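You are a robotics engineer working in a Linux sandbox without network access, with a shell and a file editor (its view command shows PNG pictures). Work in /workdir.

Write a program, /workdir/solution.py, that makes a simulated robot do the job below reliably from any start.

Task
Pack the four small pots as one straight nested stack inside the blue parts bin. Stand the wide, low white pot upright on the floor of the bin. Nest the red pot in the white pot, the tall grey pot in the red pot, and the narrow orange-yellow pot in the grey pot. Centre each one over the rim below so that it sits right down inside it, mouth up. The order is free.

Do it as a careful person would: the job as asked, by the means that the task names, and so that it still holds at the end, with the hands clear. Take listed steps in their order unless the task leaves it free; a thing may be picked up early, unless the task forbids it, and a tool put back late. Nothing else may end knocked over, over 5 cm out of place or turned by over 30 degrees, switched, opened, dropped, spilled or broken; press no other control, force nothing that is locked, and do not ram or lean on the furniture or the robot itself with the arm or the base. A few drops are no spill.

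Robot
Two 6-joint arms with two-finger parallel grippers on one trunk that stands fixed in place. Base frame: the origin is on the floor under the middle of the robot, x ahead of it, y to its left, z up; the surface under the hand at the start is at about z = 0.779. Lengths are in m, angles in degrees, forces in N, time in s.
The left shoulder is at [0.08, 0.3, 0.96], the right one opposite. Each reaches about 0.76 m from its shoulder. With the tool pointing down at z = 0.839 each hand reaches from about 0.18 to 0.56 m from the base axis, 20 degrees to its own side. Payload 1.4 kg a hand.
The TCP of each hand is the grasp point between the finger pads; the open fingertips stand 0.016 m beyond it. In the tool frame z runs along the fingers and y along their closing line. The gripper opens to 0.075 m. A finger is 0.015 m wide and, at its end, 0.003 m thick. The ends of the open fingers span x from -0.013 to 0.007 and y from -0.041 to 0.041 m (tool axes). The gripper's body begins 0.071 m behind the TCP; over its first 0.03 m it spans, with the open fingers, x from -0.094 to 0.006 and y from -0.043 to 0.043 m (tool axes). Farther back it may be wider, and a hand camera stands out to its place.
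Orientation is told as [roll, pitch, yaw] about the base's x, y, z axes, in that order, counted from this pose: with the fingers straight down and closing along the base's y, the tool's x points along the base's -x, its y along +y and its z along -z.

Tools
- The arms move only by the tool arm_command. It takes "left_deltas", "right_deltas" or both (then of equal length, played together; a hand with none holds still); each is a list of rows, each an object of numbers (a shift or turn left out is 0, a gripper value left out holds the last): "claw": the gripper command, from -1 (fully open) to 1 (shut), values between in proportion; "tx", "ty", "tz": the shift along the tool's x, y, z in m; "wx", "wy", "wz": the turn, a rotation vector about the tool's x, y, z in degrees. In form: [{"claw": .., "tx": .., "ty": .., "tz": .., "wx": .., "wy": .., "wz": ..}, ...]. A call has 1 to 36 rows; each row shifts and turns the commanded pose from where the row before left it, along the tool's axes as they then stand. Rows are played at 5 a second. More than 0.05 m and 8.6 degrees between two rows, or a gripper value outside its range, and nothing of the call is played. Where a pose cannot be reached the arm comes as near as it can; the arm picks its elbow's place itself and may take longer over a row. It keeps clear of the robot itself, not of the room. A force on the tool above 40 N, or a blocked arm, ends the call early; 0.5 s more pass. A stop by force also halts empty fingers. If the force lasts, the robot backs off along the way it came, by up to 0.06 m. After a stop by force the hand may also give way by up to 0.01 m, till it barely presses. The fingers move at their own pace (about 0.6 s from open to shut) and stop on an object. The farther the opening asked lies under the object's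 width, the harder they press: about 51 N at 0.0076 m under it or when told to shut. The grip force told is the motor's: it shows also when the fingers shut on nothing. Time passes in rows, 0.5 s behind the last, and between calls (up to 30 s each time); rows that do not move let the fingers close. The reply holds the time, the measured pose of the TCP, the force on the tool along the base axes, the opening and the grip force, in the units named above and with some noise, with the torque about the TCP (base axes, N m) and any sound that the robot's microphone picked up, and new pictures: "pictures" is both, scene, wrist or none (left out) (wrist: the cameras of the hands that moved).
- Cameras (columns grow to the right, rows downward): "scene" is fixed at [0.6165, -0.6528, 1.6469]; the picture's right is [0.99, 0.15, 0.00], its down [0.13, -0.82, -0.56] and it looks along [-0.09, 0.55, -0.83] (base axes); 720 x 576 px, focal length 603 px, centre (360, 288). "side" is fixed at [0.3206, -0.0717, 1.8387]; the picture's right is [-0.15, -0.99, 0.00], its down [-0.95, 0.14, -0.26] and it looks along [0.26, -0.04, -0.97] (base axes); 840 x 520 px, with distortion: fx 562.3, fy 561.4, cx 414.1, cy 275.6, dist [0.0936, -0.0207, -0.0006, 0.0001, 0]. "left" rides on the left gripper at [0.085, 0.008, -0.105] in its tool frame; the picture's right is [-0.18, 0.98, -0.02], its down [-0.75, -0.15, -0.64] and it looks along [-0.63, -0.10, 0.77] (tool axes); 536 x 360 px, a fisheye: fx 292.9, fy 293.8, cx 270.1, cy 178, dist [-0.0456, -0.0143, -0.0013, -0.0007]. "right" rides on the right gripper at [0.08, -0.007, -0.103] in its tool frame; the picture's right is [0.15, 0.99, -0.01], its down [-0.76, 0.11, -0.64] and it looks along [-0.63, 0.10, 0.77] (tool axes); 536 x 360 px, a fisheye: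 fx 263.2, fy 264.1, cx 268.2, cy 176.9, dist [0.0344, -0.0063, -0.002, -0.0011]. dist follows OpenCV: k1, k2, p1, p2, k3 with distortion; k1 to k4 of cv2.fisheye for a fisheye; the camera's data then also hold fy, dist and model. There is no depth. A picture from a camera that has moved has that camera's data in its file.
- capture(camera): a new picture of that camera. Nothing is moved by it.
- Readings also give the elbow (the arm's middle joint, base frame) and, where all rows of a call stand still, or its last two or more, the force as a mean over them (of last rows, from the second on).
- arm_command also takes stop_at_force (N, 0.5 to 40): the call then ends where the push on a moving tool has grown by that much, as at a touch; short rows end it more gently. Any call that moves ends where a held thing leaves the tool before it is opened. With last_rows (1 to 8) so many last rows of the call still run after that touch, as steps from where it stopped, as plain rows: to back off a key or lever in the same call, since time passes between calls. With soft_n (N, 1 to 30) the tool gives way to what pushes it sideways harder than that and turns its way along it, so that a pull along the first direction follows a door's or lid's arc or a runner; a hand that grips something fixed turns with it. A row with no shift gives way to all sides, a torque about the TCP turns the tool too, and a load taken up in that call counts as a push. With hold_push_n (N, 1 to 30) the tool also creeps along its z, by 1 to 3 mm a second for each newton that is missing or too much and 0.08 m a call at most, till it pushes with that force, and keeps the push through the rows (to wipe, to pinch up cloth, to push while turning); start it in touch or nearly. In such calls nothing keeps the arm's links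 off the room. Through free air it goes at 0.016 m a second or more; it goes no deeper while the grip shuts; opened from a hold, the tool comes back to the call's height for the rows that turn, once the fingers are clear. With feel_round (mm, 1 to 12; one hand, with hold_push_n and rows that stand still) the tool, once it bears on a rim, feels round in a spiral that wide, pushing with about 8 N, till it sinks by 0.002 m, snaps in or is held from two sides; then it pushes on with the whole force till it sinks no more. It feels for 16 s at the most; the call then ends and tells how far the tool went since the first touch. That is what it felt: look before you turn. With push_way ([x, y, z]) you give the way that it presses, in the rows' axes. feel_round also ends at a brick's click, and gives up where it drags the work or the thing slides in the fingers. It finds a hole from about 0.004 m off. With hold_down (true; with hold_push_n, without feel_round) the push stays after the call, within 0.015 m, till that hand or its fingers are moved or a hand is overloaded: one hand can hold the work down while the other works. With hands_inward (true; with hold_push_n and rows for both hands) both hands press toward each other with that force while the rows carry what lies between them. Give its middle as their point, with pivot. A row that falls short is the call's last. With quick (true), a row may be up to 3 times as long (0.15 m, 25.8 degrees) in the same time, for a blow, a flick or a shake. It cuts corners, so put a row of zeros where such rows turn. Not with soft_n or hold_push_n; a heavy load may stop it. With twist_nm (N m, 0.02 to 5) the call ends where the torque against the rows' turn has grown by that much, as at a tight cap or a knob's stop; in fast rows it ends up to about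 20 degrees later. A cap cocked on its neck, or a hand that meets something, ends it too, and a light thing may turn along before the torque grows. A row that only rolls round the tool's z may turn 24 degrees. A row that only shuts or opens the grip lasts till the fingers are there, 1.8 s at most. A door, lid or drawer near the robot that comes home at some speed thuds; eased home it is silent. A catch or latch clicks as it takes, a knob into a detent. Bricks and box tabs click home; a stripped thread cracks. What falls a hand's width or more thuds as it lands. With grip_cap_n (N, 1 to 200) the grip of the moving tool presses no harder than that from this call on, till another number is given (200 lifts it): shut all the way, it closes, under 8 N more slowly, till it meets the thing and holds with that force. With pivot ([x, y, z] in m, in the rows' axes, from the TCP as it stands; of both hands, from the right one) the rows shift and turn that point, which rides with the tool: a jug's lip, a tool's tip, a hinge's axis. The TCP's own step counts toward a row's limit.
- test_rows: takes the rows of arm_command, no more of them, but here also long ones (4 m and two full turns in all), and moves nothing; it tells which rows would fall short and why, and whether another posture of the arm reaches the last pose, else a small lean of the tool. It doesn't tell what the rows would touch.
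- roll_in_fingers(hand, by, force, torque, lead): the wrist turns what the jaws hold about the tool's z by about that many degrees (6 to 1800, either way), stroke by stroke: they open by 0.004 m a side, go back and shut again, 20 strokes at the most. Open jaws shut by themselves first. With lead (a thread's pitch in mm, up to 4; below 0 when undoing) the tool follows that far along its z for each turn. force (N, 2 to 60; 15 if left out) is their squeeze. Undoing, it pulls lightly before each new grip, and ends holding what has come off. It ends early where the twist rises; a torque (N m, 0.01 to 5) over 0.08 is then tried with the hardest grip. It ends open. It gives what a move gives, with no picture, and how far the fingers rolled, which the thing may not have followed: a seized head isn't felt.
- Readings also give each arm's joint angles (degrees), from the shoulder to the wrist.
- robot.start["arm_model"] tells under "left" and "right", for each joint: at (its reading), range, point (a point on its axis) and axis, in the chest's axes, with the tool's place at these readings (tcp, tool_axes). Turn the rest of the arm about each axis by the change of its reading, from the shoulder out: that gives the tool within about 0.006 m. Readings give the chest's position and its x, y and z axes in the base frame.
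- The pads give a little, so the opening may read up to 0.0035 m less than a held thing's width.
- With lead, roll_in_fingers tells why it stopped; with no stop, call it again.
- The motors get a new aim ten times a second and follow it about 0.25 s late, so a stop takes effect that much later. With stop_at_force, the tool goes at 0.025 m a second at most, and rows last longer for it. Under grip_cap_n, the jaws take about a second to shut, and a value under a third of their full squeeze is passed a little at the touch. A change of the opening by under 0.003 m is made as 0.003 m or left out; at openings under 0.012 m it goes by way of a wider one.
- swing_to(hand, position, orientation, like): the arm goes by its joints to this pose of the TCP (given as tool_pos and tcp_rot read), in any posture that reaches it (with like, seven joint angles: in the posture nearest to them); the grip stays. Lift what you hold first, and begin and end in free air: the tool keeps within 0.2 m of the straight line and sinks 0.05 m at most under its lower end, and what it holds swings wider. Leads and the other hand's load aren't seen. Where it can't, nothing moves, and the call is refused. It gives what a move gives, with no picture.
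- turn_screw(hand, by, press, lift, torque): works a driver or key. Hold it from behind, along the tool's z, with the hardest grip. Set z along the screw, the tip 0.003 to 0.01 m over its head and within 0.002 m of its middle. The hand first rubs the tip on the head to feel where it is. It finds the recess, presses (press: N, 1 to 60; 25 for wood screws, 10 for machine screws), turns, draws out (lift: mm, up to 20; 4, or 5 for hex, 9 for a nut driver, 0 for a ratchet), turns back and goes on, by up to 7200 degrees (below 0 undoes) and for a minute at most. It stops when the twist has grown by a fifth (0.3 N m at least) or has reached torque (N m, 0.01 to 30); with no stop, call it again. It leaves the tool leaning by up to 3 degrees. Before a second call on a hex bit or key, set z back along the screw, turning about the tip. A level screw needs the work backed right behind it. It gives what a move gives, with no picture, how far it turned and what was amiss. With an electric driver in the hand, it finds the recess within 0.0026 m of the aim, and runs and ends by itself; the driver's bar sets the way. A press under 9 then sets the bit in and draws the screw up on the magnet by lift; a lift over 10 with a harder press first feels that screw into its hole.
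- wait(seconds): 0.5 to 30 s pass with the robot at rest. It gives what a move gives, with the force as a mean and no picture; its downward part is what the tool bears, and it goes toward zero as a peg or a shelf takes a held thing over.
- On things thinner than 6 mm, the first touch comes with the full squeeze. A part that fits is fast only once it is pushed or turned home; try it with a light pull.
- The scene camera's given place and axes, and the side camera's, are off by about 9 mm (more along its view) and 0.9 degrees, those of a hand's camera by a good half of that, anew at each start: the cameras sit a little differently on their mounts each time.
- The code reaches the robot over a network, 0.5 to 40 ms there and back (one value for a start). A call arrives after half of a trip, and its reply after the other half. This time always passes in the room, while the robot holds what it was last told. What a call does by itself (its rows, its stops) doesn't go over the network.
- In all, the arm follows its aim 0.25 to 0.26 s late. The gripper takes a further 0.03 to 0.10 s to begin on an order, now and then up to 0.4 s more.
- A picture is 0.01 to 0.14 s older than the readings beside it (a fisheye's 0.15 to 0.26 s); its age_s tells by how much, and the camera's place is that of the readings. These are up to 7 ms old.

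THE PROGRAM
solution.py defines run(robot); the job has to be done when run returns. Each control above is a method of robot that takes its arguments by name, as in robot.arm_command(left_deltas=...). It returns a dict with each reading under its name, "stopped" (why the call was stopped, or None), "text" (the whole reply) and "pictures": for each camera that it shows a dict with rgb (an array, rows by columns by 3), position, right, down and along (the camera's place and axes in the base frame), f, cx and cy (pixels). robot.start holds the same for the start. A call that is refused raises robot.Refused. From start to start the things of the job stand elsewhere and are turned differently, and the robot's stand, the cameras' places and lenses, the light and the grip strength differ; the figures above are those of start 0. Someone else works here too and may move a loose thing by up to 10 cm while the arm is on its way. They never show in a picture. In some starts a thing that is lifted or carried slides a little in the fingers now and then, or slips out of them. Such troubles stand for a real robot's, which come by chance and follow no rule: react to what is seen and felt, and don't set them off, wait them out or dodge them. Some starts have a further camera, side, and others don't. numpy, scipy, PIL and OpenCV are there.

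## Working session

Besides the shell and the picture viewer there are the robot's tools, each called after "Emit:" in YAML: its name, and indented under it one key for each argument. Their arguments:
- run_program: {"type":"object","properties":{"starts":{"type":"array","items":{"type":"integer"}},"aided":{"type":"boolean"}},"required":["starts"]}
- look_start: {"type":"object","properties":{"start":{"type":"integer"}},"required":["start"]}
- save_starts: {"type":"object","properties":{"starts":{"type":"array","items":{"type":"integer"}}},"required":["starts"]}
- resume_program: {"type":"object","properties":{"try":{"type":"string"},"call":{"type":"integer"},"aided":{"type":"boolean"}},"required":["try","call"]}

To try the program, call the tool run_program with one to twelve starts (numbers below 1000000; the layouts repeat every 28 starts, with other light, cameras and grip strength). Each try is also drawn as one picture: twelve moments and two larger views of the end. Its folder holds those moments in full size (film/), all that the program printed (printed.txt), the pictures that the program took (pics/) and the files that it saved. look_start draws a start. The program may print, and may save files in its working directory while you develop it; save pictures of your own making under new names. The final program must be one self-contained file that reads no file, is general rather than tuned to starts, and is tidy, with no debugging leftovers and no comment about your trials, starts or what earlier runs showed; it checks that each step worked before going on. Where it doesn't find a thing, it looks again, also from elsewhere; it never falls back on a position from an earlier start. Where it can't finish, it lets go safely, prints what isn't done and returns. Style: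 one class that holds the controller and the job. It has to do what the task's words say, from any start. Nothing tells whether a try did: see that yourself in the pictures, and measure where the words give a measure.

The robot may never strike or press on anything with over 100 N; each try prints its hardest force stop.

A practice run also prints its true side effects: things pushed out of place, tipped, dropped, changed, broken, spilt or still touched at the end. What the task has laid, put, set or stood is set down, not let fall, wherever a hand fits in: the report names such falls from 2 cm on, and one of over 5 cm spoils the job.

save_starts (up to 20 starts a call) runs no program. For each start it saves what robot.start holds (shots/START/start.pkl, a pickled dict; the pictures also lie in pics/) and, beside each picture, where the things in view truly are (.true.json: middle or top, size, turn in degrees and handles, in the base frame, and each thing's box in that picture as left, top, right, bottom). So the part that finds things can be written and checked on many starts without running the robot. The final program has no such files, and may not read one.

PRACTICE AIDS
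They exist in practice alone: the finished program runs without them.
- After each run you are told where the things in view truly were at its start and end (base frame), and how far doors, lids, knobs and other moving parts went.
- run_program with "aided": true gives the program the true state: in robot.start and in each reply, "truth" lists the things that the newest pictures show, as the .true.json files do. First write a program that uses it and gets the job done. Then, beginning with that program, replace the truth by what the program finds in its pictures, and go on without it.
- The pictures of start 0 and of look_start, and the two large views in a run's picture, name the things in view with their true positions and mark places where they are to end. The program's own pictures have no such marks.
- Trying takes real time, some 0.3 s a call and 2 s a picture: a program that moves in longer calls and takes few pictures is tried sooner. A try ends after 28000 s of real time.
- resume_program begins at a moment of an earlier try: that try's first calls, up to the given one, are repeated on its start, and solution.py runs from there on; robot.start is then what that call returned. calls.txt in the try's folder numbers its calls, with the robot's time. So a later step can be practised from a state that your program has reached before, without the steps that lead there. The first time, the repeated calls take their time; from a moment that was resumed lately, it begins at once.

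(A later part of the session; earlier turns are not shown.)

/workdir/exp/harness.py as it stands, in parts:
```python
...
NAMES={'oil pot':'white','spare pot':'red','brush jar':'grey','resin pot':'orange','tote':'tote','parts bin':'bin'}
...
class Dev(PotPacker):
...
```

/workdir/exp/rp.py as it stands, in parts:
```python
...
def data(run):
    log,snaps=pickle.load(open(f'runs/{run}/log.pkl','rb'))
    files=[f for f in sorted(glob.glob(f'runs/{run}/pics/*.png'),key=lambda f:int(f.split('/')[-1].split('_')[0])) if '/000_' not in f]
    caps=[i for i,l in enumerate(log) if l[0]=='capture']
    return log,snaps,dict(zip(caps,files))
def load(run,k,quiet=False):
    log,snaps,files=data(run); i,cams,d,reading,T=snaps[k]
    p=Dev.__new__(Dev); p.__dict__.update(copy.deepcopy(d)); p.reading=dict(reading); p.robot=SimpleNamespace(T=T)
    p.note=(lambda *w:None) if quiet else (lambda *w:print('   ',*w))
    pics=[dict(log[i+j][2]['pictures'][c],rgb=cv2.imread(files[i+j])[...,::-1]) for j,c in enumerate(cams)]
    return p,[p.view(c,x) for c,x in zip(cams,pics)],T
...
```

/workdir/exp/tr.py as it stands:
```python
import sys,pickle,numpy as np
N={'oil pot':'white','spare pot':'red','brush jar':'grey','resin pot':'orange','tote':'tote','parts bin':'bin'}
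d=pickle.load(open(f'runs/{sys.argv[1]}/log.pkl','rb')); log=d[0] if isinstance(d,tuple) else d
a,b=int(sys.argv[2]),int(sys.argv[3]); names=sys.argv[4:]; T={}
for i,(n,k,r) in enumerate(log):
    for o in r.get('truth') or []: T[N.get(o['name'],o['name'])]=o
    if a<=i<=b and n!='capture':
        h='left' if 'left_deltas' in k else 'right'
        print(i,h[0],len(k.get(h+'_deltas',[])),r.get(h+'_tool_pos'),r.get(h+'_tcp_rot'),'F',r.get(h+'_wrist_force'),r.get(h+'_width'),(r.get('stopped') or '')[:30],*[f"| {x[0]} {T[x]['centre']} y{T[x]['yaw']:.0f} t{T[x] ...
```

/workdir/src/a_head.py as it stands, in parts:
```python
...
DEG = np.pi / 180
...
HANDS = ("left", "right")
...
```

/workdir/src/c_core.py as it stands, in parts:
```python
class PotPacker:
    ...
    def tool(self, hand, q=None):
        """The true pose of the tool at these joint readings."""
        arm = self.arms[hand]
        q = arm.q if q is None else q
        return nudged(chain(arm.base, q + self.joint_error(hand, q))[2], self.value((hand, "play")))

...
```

```bash
cd /workdir && export OMP_NUM_THREADS=1 && cat > exp/l3.py <<'E'
import sys,glob,pickle,numpy as np
np.set_printoptions(precision=2,suppress=True,linewidth=220)
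D=np.pi/180
run=sys.argv[1]; a,b=int(sys.argv[2]),int(sys.argv[3])
for c,h,path,aims,q,who in pickle.load(open(f'runs/{run}/moves.pkl','rb')):
    if a<=c<=b: print(c,h[0],'/'.join(who[-3:]).ljust(24),'q',(path[0]/D).round().astype(int),'want',(path[-1]-path[0])/D,'got',(q-path[0])/D,'daim',(aims[-1]-aims[0])/D,'lead',(aims[-1]-q)/D)
E
python3 exp/l3.py 011_start1 0 120
```

```text
1 l run/run/glide            q [ 0 27 93 60  0  0] want [  0.    -2.19 -17.47  19.66   0.     0.  ] got [ -0.01  -2.63 -16.77  19.47  -0.08   0.1 ] daim [  0.    -2.6  -17.97  20.11   0.     0.  ] lead [ 0.01  0.02 -1.2   0.64  0.08 -0.1 ]
2 l <module>/run/run         q [ 0 24 76 80  0  0] want [  0.23 -63.99  53.72 -29.82  -0.1   -0.37] got [  0.35 -64.46  53.8  -30.03  -0.54  -0.89] daim [  0.43 -64.55  55.21 -30.85  -0.29  -0.61] lead [ 0.08 -0.24  0.49 -0.25  0.3   0.21]
3 r run/run/glide            q [ 0 27 93 61  0  0] want [  0.    -2.32 -17.3   19.62  -0.     0.  ] got [ -0.09  -2.44 -16.88  19.5    0.01  -0.07] daim [  0.    -3.02 -17.8   20.07  -0.     0.  ] lead [ 0.09 -0.58 -0.92  0.56 -0.01  0.07]
4 r <module>/run/run         q [ 0 24 76 80  0  0] want [  0.34 -64.37  53.69 -30.1   -0.4    0.33] got [  0.53 -64.85  53.98 -30.42  -0.51   0.55] daim [  0.49 -64.44  54.98 -31.08  -0.7    0.59] lead [ 0.01 -0.22  0.25 -0.15 -0.19  0.08]
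5 l run/survey/fold          q [  0 -40 130  50   0  -1] want [-29.16   0.47  -0.08   0.22   0.43   0.51] got [-28.7    1.17   0.23   0.31   1.18   0.98] daim [-29.47   1.56  -0.54   1.     0.58   0.75] lead [-0.64 -0.04 -0.25  0.35 -0.47 -0.22]
6 r run/survey/fold          q [  0 -40 130  50   0   0] want [28.88  0.48 -0.29  0.32  0.11 -0.22] got [28.99  1.48 -0.73  0.72 -0.22 -0.55] daim [28.98  1.54 -1.17  1.02  0.39 -0.67] lead [ 0.07 -0.35 -0.07  0.02  0.38  0.05]
11 r run/pick/travel          q [ 29 -39 130  50   0   0] want [  6.16 101.87 -94.18  -1.4   10.62  24.86] got [  6.53 102.37 -95.39  -0.59  10.94  24.72] daim [  6.22 102.37 -94.4   -1.2   10.68  25.19] lead [-0.19  0.06  0.75 -0.43 -0.02  0.38]
15 r pick/settle/glide        q [36 63 34 50 11 24] want [ 0.36 -3.76 11.97 -8.17  0.08  0.87] got [-0.02 -3.63 12.3  -8.48 -0.12  0.63] daim [ 0.56 -4.52 12.08 -8.38  0.13  0.8 ] lead [ 0.53 -0.63  0.03  0.    0.36  0.5 ]
16 r pick/settle/glide        q [36 60 46 41 10 25] want [ 0.38 -0.02 -0.47  0.29  0.27  0.21] got [ 0.25 -0.05 -0.9   0.66  0.36  0.35] daim [ 0.2  -0.02 -0.97  0.68  0.26  0.09] lead [ 0.32 -0.55  0.09 -0.1   0.19  0.14]
18 r pick/settle/glide        q [36 60 46 42 11 25] want [-0.46  4.85 -8.4   4.06 -0.71 -0.46] got [-0.56  4.41 -8.3   3.79 -0.46 -0.12] daim [-0.93  5.92 -8.61  4.25 -1.21 -0.93] lead [-0.1   0.95 -0.4   0.51 -0.52 -0.61]
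19 r pick/settle/glide        q [35 64 37 46 10 25] want [ 0.12  0.31  0.15  0.05 -0.16 -0.37] got [ 0.07  0.41  0.38 -0.01 -0.24 -0.65] daim [ 0.33  0.09  0.66  0.02 -0.06 -0.2 ] lead [ 0.12  0.46 -0.08  0.43 -0.24 -0.02]
20 r pick/settle/glide        q [35 64 38 46 10 25] want [ 0.06  0.02  5.45 -5.76  0.1   0.27] got [-0.15  0.03  6.11 -6.08 -0.23  0.32] daim [ 0.09 -0.1   5.72 -6.43  0.36  0.64] lead [ 0.33  0.37 -0.37  0.05  0.31  0.19]
21 r pick/settle/glide        q [35 65 44 40 10 25] want [ 0.22 -0.07 -0.53  0.2   0.38 -0.06] got [ 0.2  -0.   -0.78  0.67  0.4  -0.04] daim [ 0.17 -0.39 -0.64  0.51  0.5  -0.21] lead [ 0.22 -0.02  0.04 -0.24  0.28  0.04]
23 r pick/settle/glide        q [35 64 43 40 10 25] want [ 0.   -0.19 -3.72  3.91  0.    0.  ] got [ 0.13 -0.19 -1.55  3.37  0.07  0.03] daim [ 0.   -0.7  -4.07  4.04  0.    0.  ] lead [ 0.14 -0.46 -2.36  0.72  0.29  0.  ]
24 r pick/settle/glide        q [36 64 41 44 10 25] want [-0.12 -0.04 -2.08  0.47 -0.04 -0.04] got [-0.03 -0.2  -3.82  1.59  0.21 -0.01] daim [-0.32 -0.02 -1.28  0.2  -0.17 -0.09] lead [-0.1  -0.28  1.44 -0.88 -0.07 -0.06]
25 r pick/settle/glide        q [36 64 37 45 11 25] want [-0.08  0.12  1.81 -1.19 -0.23 -0.03] got [-0.17  0.02  2.61 -1.44 -0.24 -0.05] daim [-0.14  0.66  1.4  -0.9  -0.56 -0.07] lead [-0.04  0.3  -0.61  0.11 -0.29 -0.07]
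29 r run/stand/travel         q [35 64 40 44 10 25] want [-17.09 -22.61  12.11  30.83  24.2   51.97] got [-17.64 -22.9   12.83  30.35  23.22  51.6 ] daim [-17.22 -23.42  12.55  30.68  24.79  52.31] lead [ 0.36 -0.26 -0.57  0.34  1.28  0.64]
33 r bring/settle/glide       q [18 41 53 74 34 76] want [-0.9  -0.17  0.55 -1.44 -0.44 -0.81] got [-0.96 -0.66  2.13 -2.71 -0.91 -1.16] daim [-1.23 -0.29  0.98 -1.73 -1.62 -1.58] lead [-0.13 -0.   -1.43  1.13  0.18  0.08]
34 r bring/settle/glide       q [17 41 55 71 33 75] want [ 0.12 -0.63  7.29 -6.5   0.49  0.39] got [ 0.14 -0.8   7.11 -6.37  0.11  0.23] daim [ 0.3  -0.91  8.19 -7.27  0.75  0.68] lead [ 0.01 -0.32  0.34 -0.27  0.62  0.39]
35 r bring/settle/glide       q [17 40 62 65 33 76] want [ 0.07  0.07  6.05 -5.93  0.39  0.22] got [ 0.15 -0.13  5.62 -5.73  0.44  0.36] daim [ 0.12  0.59  5.95 -5.87  0.2   0.17] lead [-0.02  0.33  0.59 -0.35  0.24  0.13]
36 r bring/settle/glide       q [17 40 68 59 33 76] want [-0.03  0.7   4.82 -5.13 -0.04 -0.1 ] got [-0.13  0.72  4.77 -5.35  0.   -0.12] daim [-0.06  0.94  4.61 -5.03 -0.13 -0.28] lead [0.09 0.48 0.26 0.04 0.13 0.03]
37 r bring/settle/glide       q [17 40 72 54 33 76] want [ 0.15  0.88  3.5  -4.16 -0.03  0.06] got [ 0.36  0.94  3.4  -3.96  0.05  0.17] daim [ 0.24  0.89  3.48 -4.26 -0.1   0.12] lead [-0.07  0.43  0.32 -0.34 -0.   -0.03]
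41 r bring/settle/glide       q [17 41 76 50 33 76] want [ 0.62  2.02  3.64 -6.28  2.09  0.69] got [ 0.46  2.1   3.41 -6.16  1.56  0.66] daim [ 0.79  2.05  3.58 -6.18  2.34  0.92] lead [ 0.34  0.4   0.45 -0.29  0.81  0.28]
43 r release/settle/glide     q [18 43 79 43 35 77] want [-0.   -1.98 -3.67  5.65  0.   -0.  ] got [ 0.02 -1.89 -3.    4.46 -0.07 -0.08] daim [-0.   -2.85 -4.25  5.52  0.   -0.  ] lead [ 0.18 -0.56 -0.92  1.36  0.18  0.15]
44 r run/inspect/travel       q [18 42 76 48 35 77] want [ -5.59  -0.92 -22.87  32.31 -35.39 -75.58] got [ -5.6   -1.01 -23.24  32.07 -35.01 -75.18] daim [ -5.98   0.09 -22.54  31.7  -35.87 -75.94] lead [-0.19  0.58  0.05  0.52 -0.71 -0.64]
49 l run/survey/fold          q [-29 -39 130  50   1   0] want [-15.37  -0.7   -0.31  -0.1   -0.75  -0.47] got [-16.05  -1.47  -0.63   0.17  -1.12  -1.03] daim [-15.15  -1.53  -0.76  -0.5   -0.78  -0.64] lead [ 0.44  0.17 -0.25 -0.28  0.17  0.36]
50 r survey/fold/travel       q [12 40 53 80  0  2] want [ -0.   -80.49  76.94 -29.85  -0.18  -1.53] got [  0.22 -81.08  77.15 -30.39  -0.14  -1.33] daim [  0.08 -81.53  77.32 -29.97   0.03  -1.33] lead [-0.33  0.09  0.07  0.84 -0.39 -0.49]
55 r run/pick/travel          q [ 12 -41 130  49   0   0] want [-22.95  95.53 -83.94  -3.18   8.13  18.88] got [-23.    95.15 -83.7   -3.23   8.27  18.69] daim [-22.91  96.1  -84.36  -3.44   8.88  19.59] lead [-0.15  0.81 -0.51  0.41  0.23  0.5 ]
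59 r pick/settle/glide        q [-11  55  47  46   8  19] want [ 0.07 -0.12  5.75 -5.06 -0.1   0.35] got [-0.02 -0.08  6.22 -5.27 -0.13  0.59] daim [ 0.19 -0.8   6.44 -5.82 -0.37  0.26] lead [ 0.04 -0.05 -0.19 -0.16  0.05  0.09]
60 r pick/settle/glide        q [-11  54  53  41   8  19] want [ 0.11 -0.1  -0.31  0.04  0.05 -0.22] got [ 0.15 -0.   -1.42  0.18  0.06 -0.48] daim [ 0.23 -0.31 -0.55  0.16  0.13 -0.72] lead [ 0.08 -0.35  0.88 -0.27  0.1  -0.05]
62 r pick/settle/glide        q [-10  54  51  41   8  19] want [ 0.12  0.48  0.44 -0.02  0.11  0.39] got [ 0.12  0.33  0.17 -0.21  0.09  0.5 ] daim [ 0.19  1.26  0.16 -0.03  0.24  0.82] lead [ 0.16  0.62  0.43 -0.02  0.25  0.17]
63 r pick/settle/glide        q [-10  55  51  41   8  20] want [ 0.01  0.11  0.33  0.15  0.02 -0.11] got [ 0.07  0.48  0.69  0.12  0.11 -0.03] daim [ 0.01  0.07  0.19  0.49  0.03 -0.37] lead [ 0.1   0.16 -0.18  0.26  0.17 -0.12]
64 r pick/settle/glide        q [-10  55  52  41   8  19] want [-0.06  0.41  4.13 -5.25 -0.09 -0.07] got [-0.09  0.41  3.64 -4.62 -0.04 -0.01] daim [-0.14  0.58  4.32 -5.85 -0.3  -0.14] lead [ 0.08  0.47  0.64 -0.97 -0.05 -0.22]
66 r pick/settle/glide        q [-10  56  57  35   8  19] want [-0.   -0.67 -2.86  3.54 -0.   -0.  ] got [ 0.07 -0.13 -2.37  3.71 -0.01  0.05] daim [-0.   -1.59 -2.59  3.2  -0.   -0.  ] lead [ 0.06 -1.01 -0.69  0.23  0.05 -0.07]
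67 r pick/settle/glide        q [-10  56  54  39   8  19] want [-0.06 -0.57 -0.44 -0.22  0.02 -0.04] got [-0.03 -0.15 -0.3  -0.38  0.03 -0.01] daim [-0.15 -0.3  -0.2  -0.91  0.05 -0.08] lead [-0.04 -0.94 -0.39 -0.23  0.06 -0.12]
71 r run/nest/travel          q [-10  55  54  38   8  19] want [ 26.33  -7.67 -20.46  43.8   21.89  37.82] got [ 26.44  -9.03 -18.25  42.47  21.92  37.62] daim [ 26.55  -6.33 -20.39  44.47  22.18  38.21] lead [ 0.1   1.93 -2.47  1.7   0.33  0.48]
76 r bring/settle/glide       q [16 46 36 81 30 57] want [ 0.22 -4.6  14.33 -9.44 -0.49 -0.03] got [ 0.38 -4.75 13.99 -9.42 -0.26  0.37] daim [  0.26  -6.65  15.75 -11.08  -1.18  -0.14] lead [ 0.02 -0.51  0.6  -0.49 -0.58 -0.12]
77 r bring/settle/glide       q [16 42 50 71 30 57] want [-0.26 -0.81  7.34 -6.04 -0.23 -0.33] got [-0.25 -1.15  7.08 -6.18  0.   -0.49] daim [-0.47 -0.89  7.17 -6.03 -0.14 -0.64] lead [-0.14 -0.31  0.56 -0.33 -0.64 -0.1 ]
78 r bring/settle/glide       q [16 41 57 65 30 57] want [-0.06  0.07  5.74 -5.06 -0.24  0.2 ] got [-0.17 -0.23  6.09 -5.69 -0.36 -0.05] daim [-0.07  0.68  5.6  -5.13 -0.11  0.53] lead [-0.03  0.46 -0.03  0.18 -0.3   0.42]
79 r bring/settle/glide       q [16 40 63 59 30 57] want [ 0.08  0.42  2.34 -2.18  0.12  0.29] got [ 0.15  0.33  2.99 -2.7   0.09  0.34] daim [ 0.18  0.72  2.52 -2.5   0.48  0.27] lead [-0.06  0.73 -0.36  0.12  0.05  0.25]
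84 r bring/settle/glide       q [16 41 66 57 30 57] want [-0.8   2.66 -3.62  1.41 -0.24 -0.42] got [-0.68  2.62 -3.3   1.82 -0.25 -0.52] daim [-0.96  2.62 -3.74  1.84 -0.66 -0.98] lead [-0.31  0.69 -0.54 -0.07 -0.37 -0.19]
85 r bring/settle/glide       q [16 43 63 59 29 57] want [-0.08 -0.14 -0.04 -0.56  0.03  0.15] got [-0.25  0.   -0.66 -0.25 -0.07  0.2 ] daim [-0.06 -1.04 -0.01 -0.96  0.13  0.54] lead [-0.07 -0.37  0.24 -0.61 -0.18  0.11]
86 r bring/settle/glide       q [15 43 62 58 29 57] want [ 0.19 -0.25  0.79 -0.4   0.11 -0.02] got [ 0.22 -0.2   0.92 -0.78  0.09 -0.1 ] daim [ 0.49 -0.59  1.04 -0.24  0.42 -0.06] lead [ 0.14 -0.71  0.11  0.05  0.12  0.17]
87 r bring/settle/glide       q [16 43 63 58 30 57] want [-0.   -0.15  0.03  0.3   0.03  0.1 ] got [ 0.04 -0.26  0.58  0.34  0.02  0.01] daim [-0.01 -0.13  0.03  0.7   0.07  0.17] lead [ 0.11 -0.56 -0.38  0.26  0.15  0.3 ]
88 r bring/settle/glide       q [16 43 63 58 30 57] want [-0.02  0.03 -0.41 -0.11  0.01  0.12] got [-0.06  0.13 -0.89  0.03  0.04  0.28] daim [-0.05  0.19 -0.47 -0.42  0.03  0.13] lead [ 0.13 -0.55  0.26 -0.18  0.14  0.11]
93 r bring/settle/glide       q [15 43 63 58 30 57] want [-0.18  0.23 -0.26  0.4  -0.52 -0.1 ] got [-0.29  0.18 -0.11  0.61 -0.46 -0.27] daim [-0.46  1.4  -0.5   0.82 -1.05 -0.34] lead [-0.05  0.71 -0.32  0.08 -0.43  0.11]
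94 r bring/settle/glide       q [15 43 62 59 29 57] want [ 0.14 -0.08  0.07 -0.34 -0.03  0.18] got [ 0.14 -0.07  0.26 -0.81 -0.32  0.24] daim [ 0.32 -0.6   0.24 -0.79 -0.02  0.39] lead [ 0.08  0.16 -0.28  0.19 -0.12  0.19]
95 r bring/settle/glide       q [15 43 63 58 29 57] want [ 0.02 -0.13  0.02  0.35  0.32 -0.04] got [-0.02 -0.07  0.04  0.31  0.26 -0.04] daim [ 0.03 -0.68  0.06  0.58  0.93 -0.14] lead [ 0.14 -0.45 -0.19  0.27  0.44  0.12]
96 r run/nest/glide           q [15 43 63 58 29 57] want [ 0.07  0.38  4.7  -5.14  0.08  0.02] got [ 0.1   0.09  4.62 -4.92  0.11  0.23] daim [ 0.08  1.37  5.06 -5.63  0.07  0.03] lead [ 0.1   0.85  0.26 -0.46  0.38 -0.09]
101 r bring/settle/glide       q [15 43 67 53 29 57] want [ 0.5   2.07  2.7  -4.66  1.06 -0.22] got [ 0.37  1.9   2.39 -4.21  0.9  -0.3 ] daim [ 0.57  1.89  2.62 -4.43  1.07 -0.35] lead [ 0.31  0.84  0.49 -0.68  0.55 -0.13]
102 r bring/settle/glide       q [16 45 70 49 30 57] want [ 0.15  0.33  1.56 -1.92  0.14  0.13] got [ 0.01  0.17  1.44 -1.72  0.03 -0.04] daim [ 0.1   0.24  1.41 -1.7   0.09  0.39] lead [ 0.35  0.84  0.33 -0.48  0.54  0.27]
104 r release/settle/glide     q [16 45 72 46 31 57] want [ 0.   -1.42 -4.47  5.89  0.    0.  ] got [ 0.06 -1.21 -4.28  5.55 -0.09 -0.01] daim [ 0.   -2.96 -4.33  5.82  0.    0.  ] lead [ 0.01 -0.91 -0.42  0.64  0.09  0.19]
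105 r run/inspect/travel       q [16 44 68 52 31 57] want [ -3.93  -2.61 -14.85  28.72 -30.59 -55.97] got [ -3.77  -2.99 -14.03  28.2  -30.2  -55.61] daim [ -4.16  -1.06 -14.75  28.55 -31.05 -56.43] lead [-0.35  1.11 -1.06  0.86 -0.8  -0.64]
110 r survey/fold/travel       q [12 41 54 80  0  1] want [  0.   -80.83  76.43 -30.19  -0.31  -1.21] got [  0.76 -81.71  76.64 -30.49  -0.02  -0.61] daim [  0.12 -82.54  77.49 -30.45  -0.14  -1.03] lead [-0.93  0.12  0.12  0.69 -0.77 -0.9 ]
115 r run/pick/travel          q [ 13 -41 130  50   0   1] want [-12.91 107.35 -97.26 -29.95 -12.93  -7.92] got [-12.9  107.18 -97.42 -29.38 -12.61  -8.39] daim [-12.5  108.26 -97.76 -30.1  -12.74  -7.55] lead [-0.22  0.85 -0.14 -0.15 -0.78  0.18]
119 r pick/settle/glide        q [  0  66  33  20 -12  -8] want [ 0.77 -4.42 12.7  -7.75  0.81  0.31] got [ 0.76 -4.27 13.34 -8.42  1.15  0.51] daim [ 1.21 -5.89 13.19 -8.18  1.96  0.65] lead [ 0.23 -0.84 -0.35  0.32  0.16  0.13]
120 r pick/settle/glide        q [  1  62  46  12 -11  -7] want [-0.14  0.54 -1.65  0.86 -0.57 -0.13] got [-0.18  0.31 -1.45  0.88 -0.63 -0.18] daim [-0.44  2.03 -1.78  1.11 -1.32 -0.49] lead [-0.04  0.94 -0.43  0.28 -0.4  -0.1 ]
```

```bash
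cd /workdir && export OMP_NUM_THREADS=1 && cat > exp/y1.py <<'E'
import sys; sys.path[:0]=['exp']
from rp import *
import re
m36=lambda a:(a+18)%36-18
for name in ('grey','orange'):
  for d in sorted(glob.glob(f'runs/{sys.argv[1]}_start*')):
    run=d[5:]; log,snaps,_=data(run); out=[]; prev=None
    for k,(i,cams,dd,reading,T) in enumerate(snaps):
        th=dd['things'].get(name)
        if th and th.holder in HANDS:
            p=Dev.__new__(Dev); p.__dict__.update(dd); t=p.tool(th.holder); head=np.arctan2(t[1,1],t[0,1])/DEG
            Tn=snaps[k+1][4] if 0 else T
            # truth after this look
            tr={NAMES.get(o['name'],o['name']):o for j in range(len(cams)) for o in log[i+j][2].get('truth') or []}
            if name in tr:
                if not out: out.append('before %d |'%m36(prev-head))
                out.append('%d(w%.1f)'%(m36(tr[name]['yaw']-head),reading[th.holder+'_width']*1e3)); last=head
        elif not out and name in T: prev=T[name]['yaw']
    if out: print(name,run,*out,'| end %d'%m36(snaps[-1][4][name]['yaw']-last),'size',snaps[-1][4][name]['size'])
E
python3 exp/y1.py 011
```

```text
grey 011_start1 before 0 | 1(w6.6) 1(w6.6) 1(w6.6) 1(w6.6) 2(w6.6) | end 2 size [0.074, 0.07, 0.11]
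grey 011_start10 before -9 | -15(w7.4) -15(w7.4) -16(w3.0) -17(w3.0) -16(w3.0) -16(w3.0) | end -16 size [0.074, 0.07, 0.11]
grey 011_start11 before -9 | -12(w7.5) -11(w7.5) -12(w7.5) -12(w7.5) -11(w7.5) -11(w7.5) -11(w7.5) -11(w7.5) -11(w7.3) -11(w7.3) -11(w7.3) | end -11 size [0.074, 0.07, 0.11]
grey 011_start12 before 1 | -5(w5.0) -5(w5.0) -5(w5.0) -4(w5.0) | end -4 size [0.074, 0.07, 0.11]
grey 011_start2 before -8 | -4(w6.6) -4(w6.6) -4(w6.6) -4(w6.6) | end -3 size [0.074, 0.07, 0.11]
grey 011_start3 before -15 | -12(w3.9) -13(w3.7) -17(w2.0) -16(w1.9) -17(w1.9) | end -17 size [0.074, 0.07, 0.11]
grey 011_start35 before -10 | -15(w3.0) -15(w3.0) -14(w3.0) -16(w2.5) | end -15 size [0.074, 0.07, 0.11]
grey 011_start4 before -15 | 16(w4.6) 16(w4.6) 16(w4.6) 17(w4.6) 16(w4.6) | end 16 size [0.074, 0.07, 0.11]
grey 011_start5 before 11 | 6(w5.2) 6(w5.2) 7(w5.2) 6(w5.2) 6(w5.3) 7(w5.2) | end 7 size [0.074, 0.07, 0.11]
grey 011_start6 before -14 | -14(w6.0) -14(w5.9) -14(w5.9) -13(w5.9) -14(w5.9) | end -14 size [0.074, 0.07, 0.11]
grey 011_start8 before -16 | -16(w5.0) -15(w5.0) -16(w5.0) -16(w4.8) | end -17 size [0.074, 0.07, 0.11]
grey 011_start9 before -10 | -6(w5.6) -6(w5.6) -6(w5.3) -6(w5.3) -6(w5.3) -6(w5.3) -10(w4.6) -11(w4.6) -10(w4.6) | end -3 size [0.074, 0.07, 0.11]
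orange 011_start1 before -3 | -4(w64.7) -4(w64.7) -4(w64.7) -4(w64.7) | end -12 size [0.066, 0.063, 0.08]
orange 011_start10 before -15 | -16(w62.2) -16(w62.2) -16(w62.2) -16(w62.2) | end -9 size [0.066, 0.063, 0.08]
orange 011_start11 before 17 | 17(w61.6) 17(w61.6) 17(w61.6) 17(w61.6) | end -10 size [0.066, 0.063, 0.08]
orange 011_start12 before -9 | -9(w63.4) -9(w63.4) -9(w63.4) -9(w63.4) | end -1 size [0.066, 0.063, 0.08]
orange 011_start2 before -9 | -9(w63.7) -10(w63.7) -10(w63.7) -9(w63.7) | end -8 size [0.066, 0.063, 0.08]
orange 011_start3 before 16 | 17(w62.0) 17(w62.0) 17(w62.0) 17(w62.0) | end 16 size [0.066, 0.063, 0.08]
orange 011_start35 before 16 | 16(w62.0) -17(w61.5) 17(w61.5) 17(w61.5) | end -17 size [0.066, 0.063, 0.08]
orange 011_start4 before 11 | 1(w55.7) 2(w55.7) 2(w55.7) 2(w55.7) | end 2 size [0.066, 0.063, 0.08]
orange 011_start5 before 4 | 4(w64.3) 4(w64.3) 3(w64.3) 3(w64.3) 3(w64.3) | end 12 size [0.066, 0.063, 0.08]
orange 011_start6 before -12 | -12(w63.3) -11(w63.3) -12(w63.3) -11(w63.3) | end -12 size [0.066, 0.063, 0.08]
orange 011_start8 before 17 | -17(w61.8) 17(w61.8) 17(w61.6) 16(w61.6) | end 17 size [0.066, 0.063, 0.08]
```

```bash
cd /workdir && export OMP_NUM_THREADS=1 && python3 exp/tr.py 011_start3 17 26 white; python3 exp/tr.py 011_start5 30 40 white; python3 - <<'E'
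import pickle
for r,k in (('011_start3',24),('011_start5',38)):
    log,_=pickle.load(open(f'/workdir/runs/{r}/log.pkl','rb'))
    print(log[k][2]['text'][:600]); print([ (i,log[i][2]['clock']) for i in range(k-8,k+1)])
E
ls runs/011_start3; cat runs/011_start3/printed.txt
```

```text
18 l 6 [0.4789, 0.5534, 0.8203] [-9.6, -25.7, 47.5] F [-0.5, 0.6, 2.0] 0.026  | w [0.508, 0.528, 0.798] y-147 t0
19 l 2 [0.4791, 0.5533, 0.8192] [-9.9, -25.8, 47.6] F [0.2, 0.7, 1.5] 0.0048  | w [0.505, 0.528, 0.798] y-150 t1
20 l 5 [0.4761, 0.5517, 0.8303] [-9.4, -25.0, 47.5] F [0.9, 1.1, -3.3] 0.0048  | w [0.501, 0.527, 0.808] y-150 t0
24 l 19 [0.4466, 0.463, 0.882] [-8.6, -25.2, 55.1] F [-0.2, 0.0, 0.7] 0.0 stopped in row 6 (left hand):  | w [0.461, 0.487, 0.798] y-120 t0
25 l 13 [0.257, 0.3874, 1.0112] [0.1, -40.7, 23.8] F [0.9, -1.2, -2.0] 0.0  | w [0.461, 0.487, 0.798] y-120 t0
26 l 7 [0.2749, 0.2831, 1.0084] [-0.4, -38.9, -5.0] F [-1.2, 2.3, -2.5] 0.0742  | w [0.461, 0.487, 0.798] y-120 t0
30 l 4 [0.5427, 0.4446, 0.8441] [-6.3, -33.8, 27.7] F [4.2, 1.8, -0.6] 0.0262  | w [0.567, 0.41, 0.799] y-9 t0
31 l 6 [0.5412, 0.4441, 0.8201] [-6.2, -33.4, 27.7] F [-0.4, 0.8, 1.6] 0.0262  | w [0.567, 0.41, 0.799] y-9 t0
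32 l 2 [0.5418, 0.444, 0.82] [-6.4, -33.8, 27.7] F [0.9, 1.3, 2.4] 0.0023  | w [0.565, 0.414, 0.799] y-10 t0
33 l 5 [0.5371, 0.4432, 0.8301] [-5.8, -32.3, 27.5] F [0.1, -0.2, -3.8] 0.0023  | w [0.559, 0.413, 0.807] y-10 t2
34 l 4 [0.5406, 0.4438, 0.836] [-6.1, -33.2, 27.5] F [-0.9, 0.3, -2.1] 0.0023  | w [0.563, 0.414, 0.813] y-10 t1
38 l 19 [0.5759, 0.3342, 0.9518] [-7.2, -33.6, 15.4] F [0.2, 0.7, -0.2] 0.0 stopped in row 7 (left hand):  | w [0.55, 0.373, 0.799] y-43 t0
39 l 16 [0.2753, 0.319, 1.0112] [0.3, -40.5, 4.8] F [1.3, -1.3, 1.9] 0.0  | w [0.55, 0.373, 0.799] y-43 t0
40 l 6 [0.2651, 0.233, 1.006] [0.0, -38.9, -18.7] F [-0.1, 1.4, -0.5] 0.075  | w [0.55, 0.373, 0.799] y-43 t0
clock: 59.5
left_tool_pos: [0.4466, 0.463, 0.882]
left_tcp_rot: [-8.6, -25.2, 55.1]
left_wrist_force: [-0.2, 0.0, 0.7]
left_torque: [0.01, -0.03, -0.02]
left_width: 0.0
left_gripper_force: 41.7
left_joint angles: [-23.6, 20.7, 0.0, 104.2, 29.1, 95.3, 28.3]
left_elbow: [0.1639, 0.345, 1.2071]
right_tool_pos: [0.2502, -0.1934, 1.004]
right_tcp_rot: [0.5, -39.0, 28.9]
right_wrist_force: [0.3, -0.2, -0.1]
right_torque: [-0.04, 0.01, -0.03]
right_width: 0.075
right_gripper_force: 0.0
right_joint angles: [28.9, -38.9, 0.0, 130.5, 49.4, 89.5, 0.0]
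right_elbow: [-0.0679, -0.3701, 1.166]
left joints al
calls.txt
film
film.png
log.pkl
log.txt
moves.pkl
pics
printed.txt
solution.py
stopped in row 6 (left hand): the held thing left the tool; the commanded pose is now the measured one
the white pot is no longer where it wasTraceback (most recent call last):
  File "<stdin>", line 4, in <module>
KeyError: 'clock'
```

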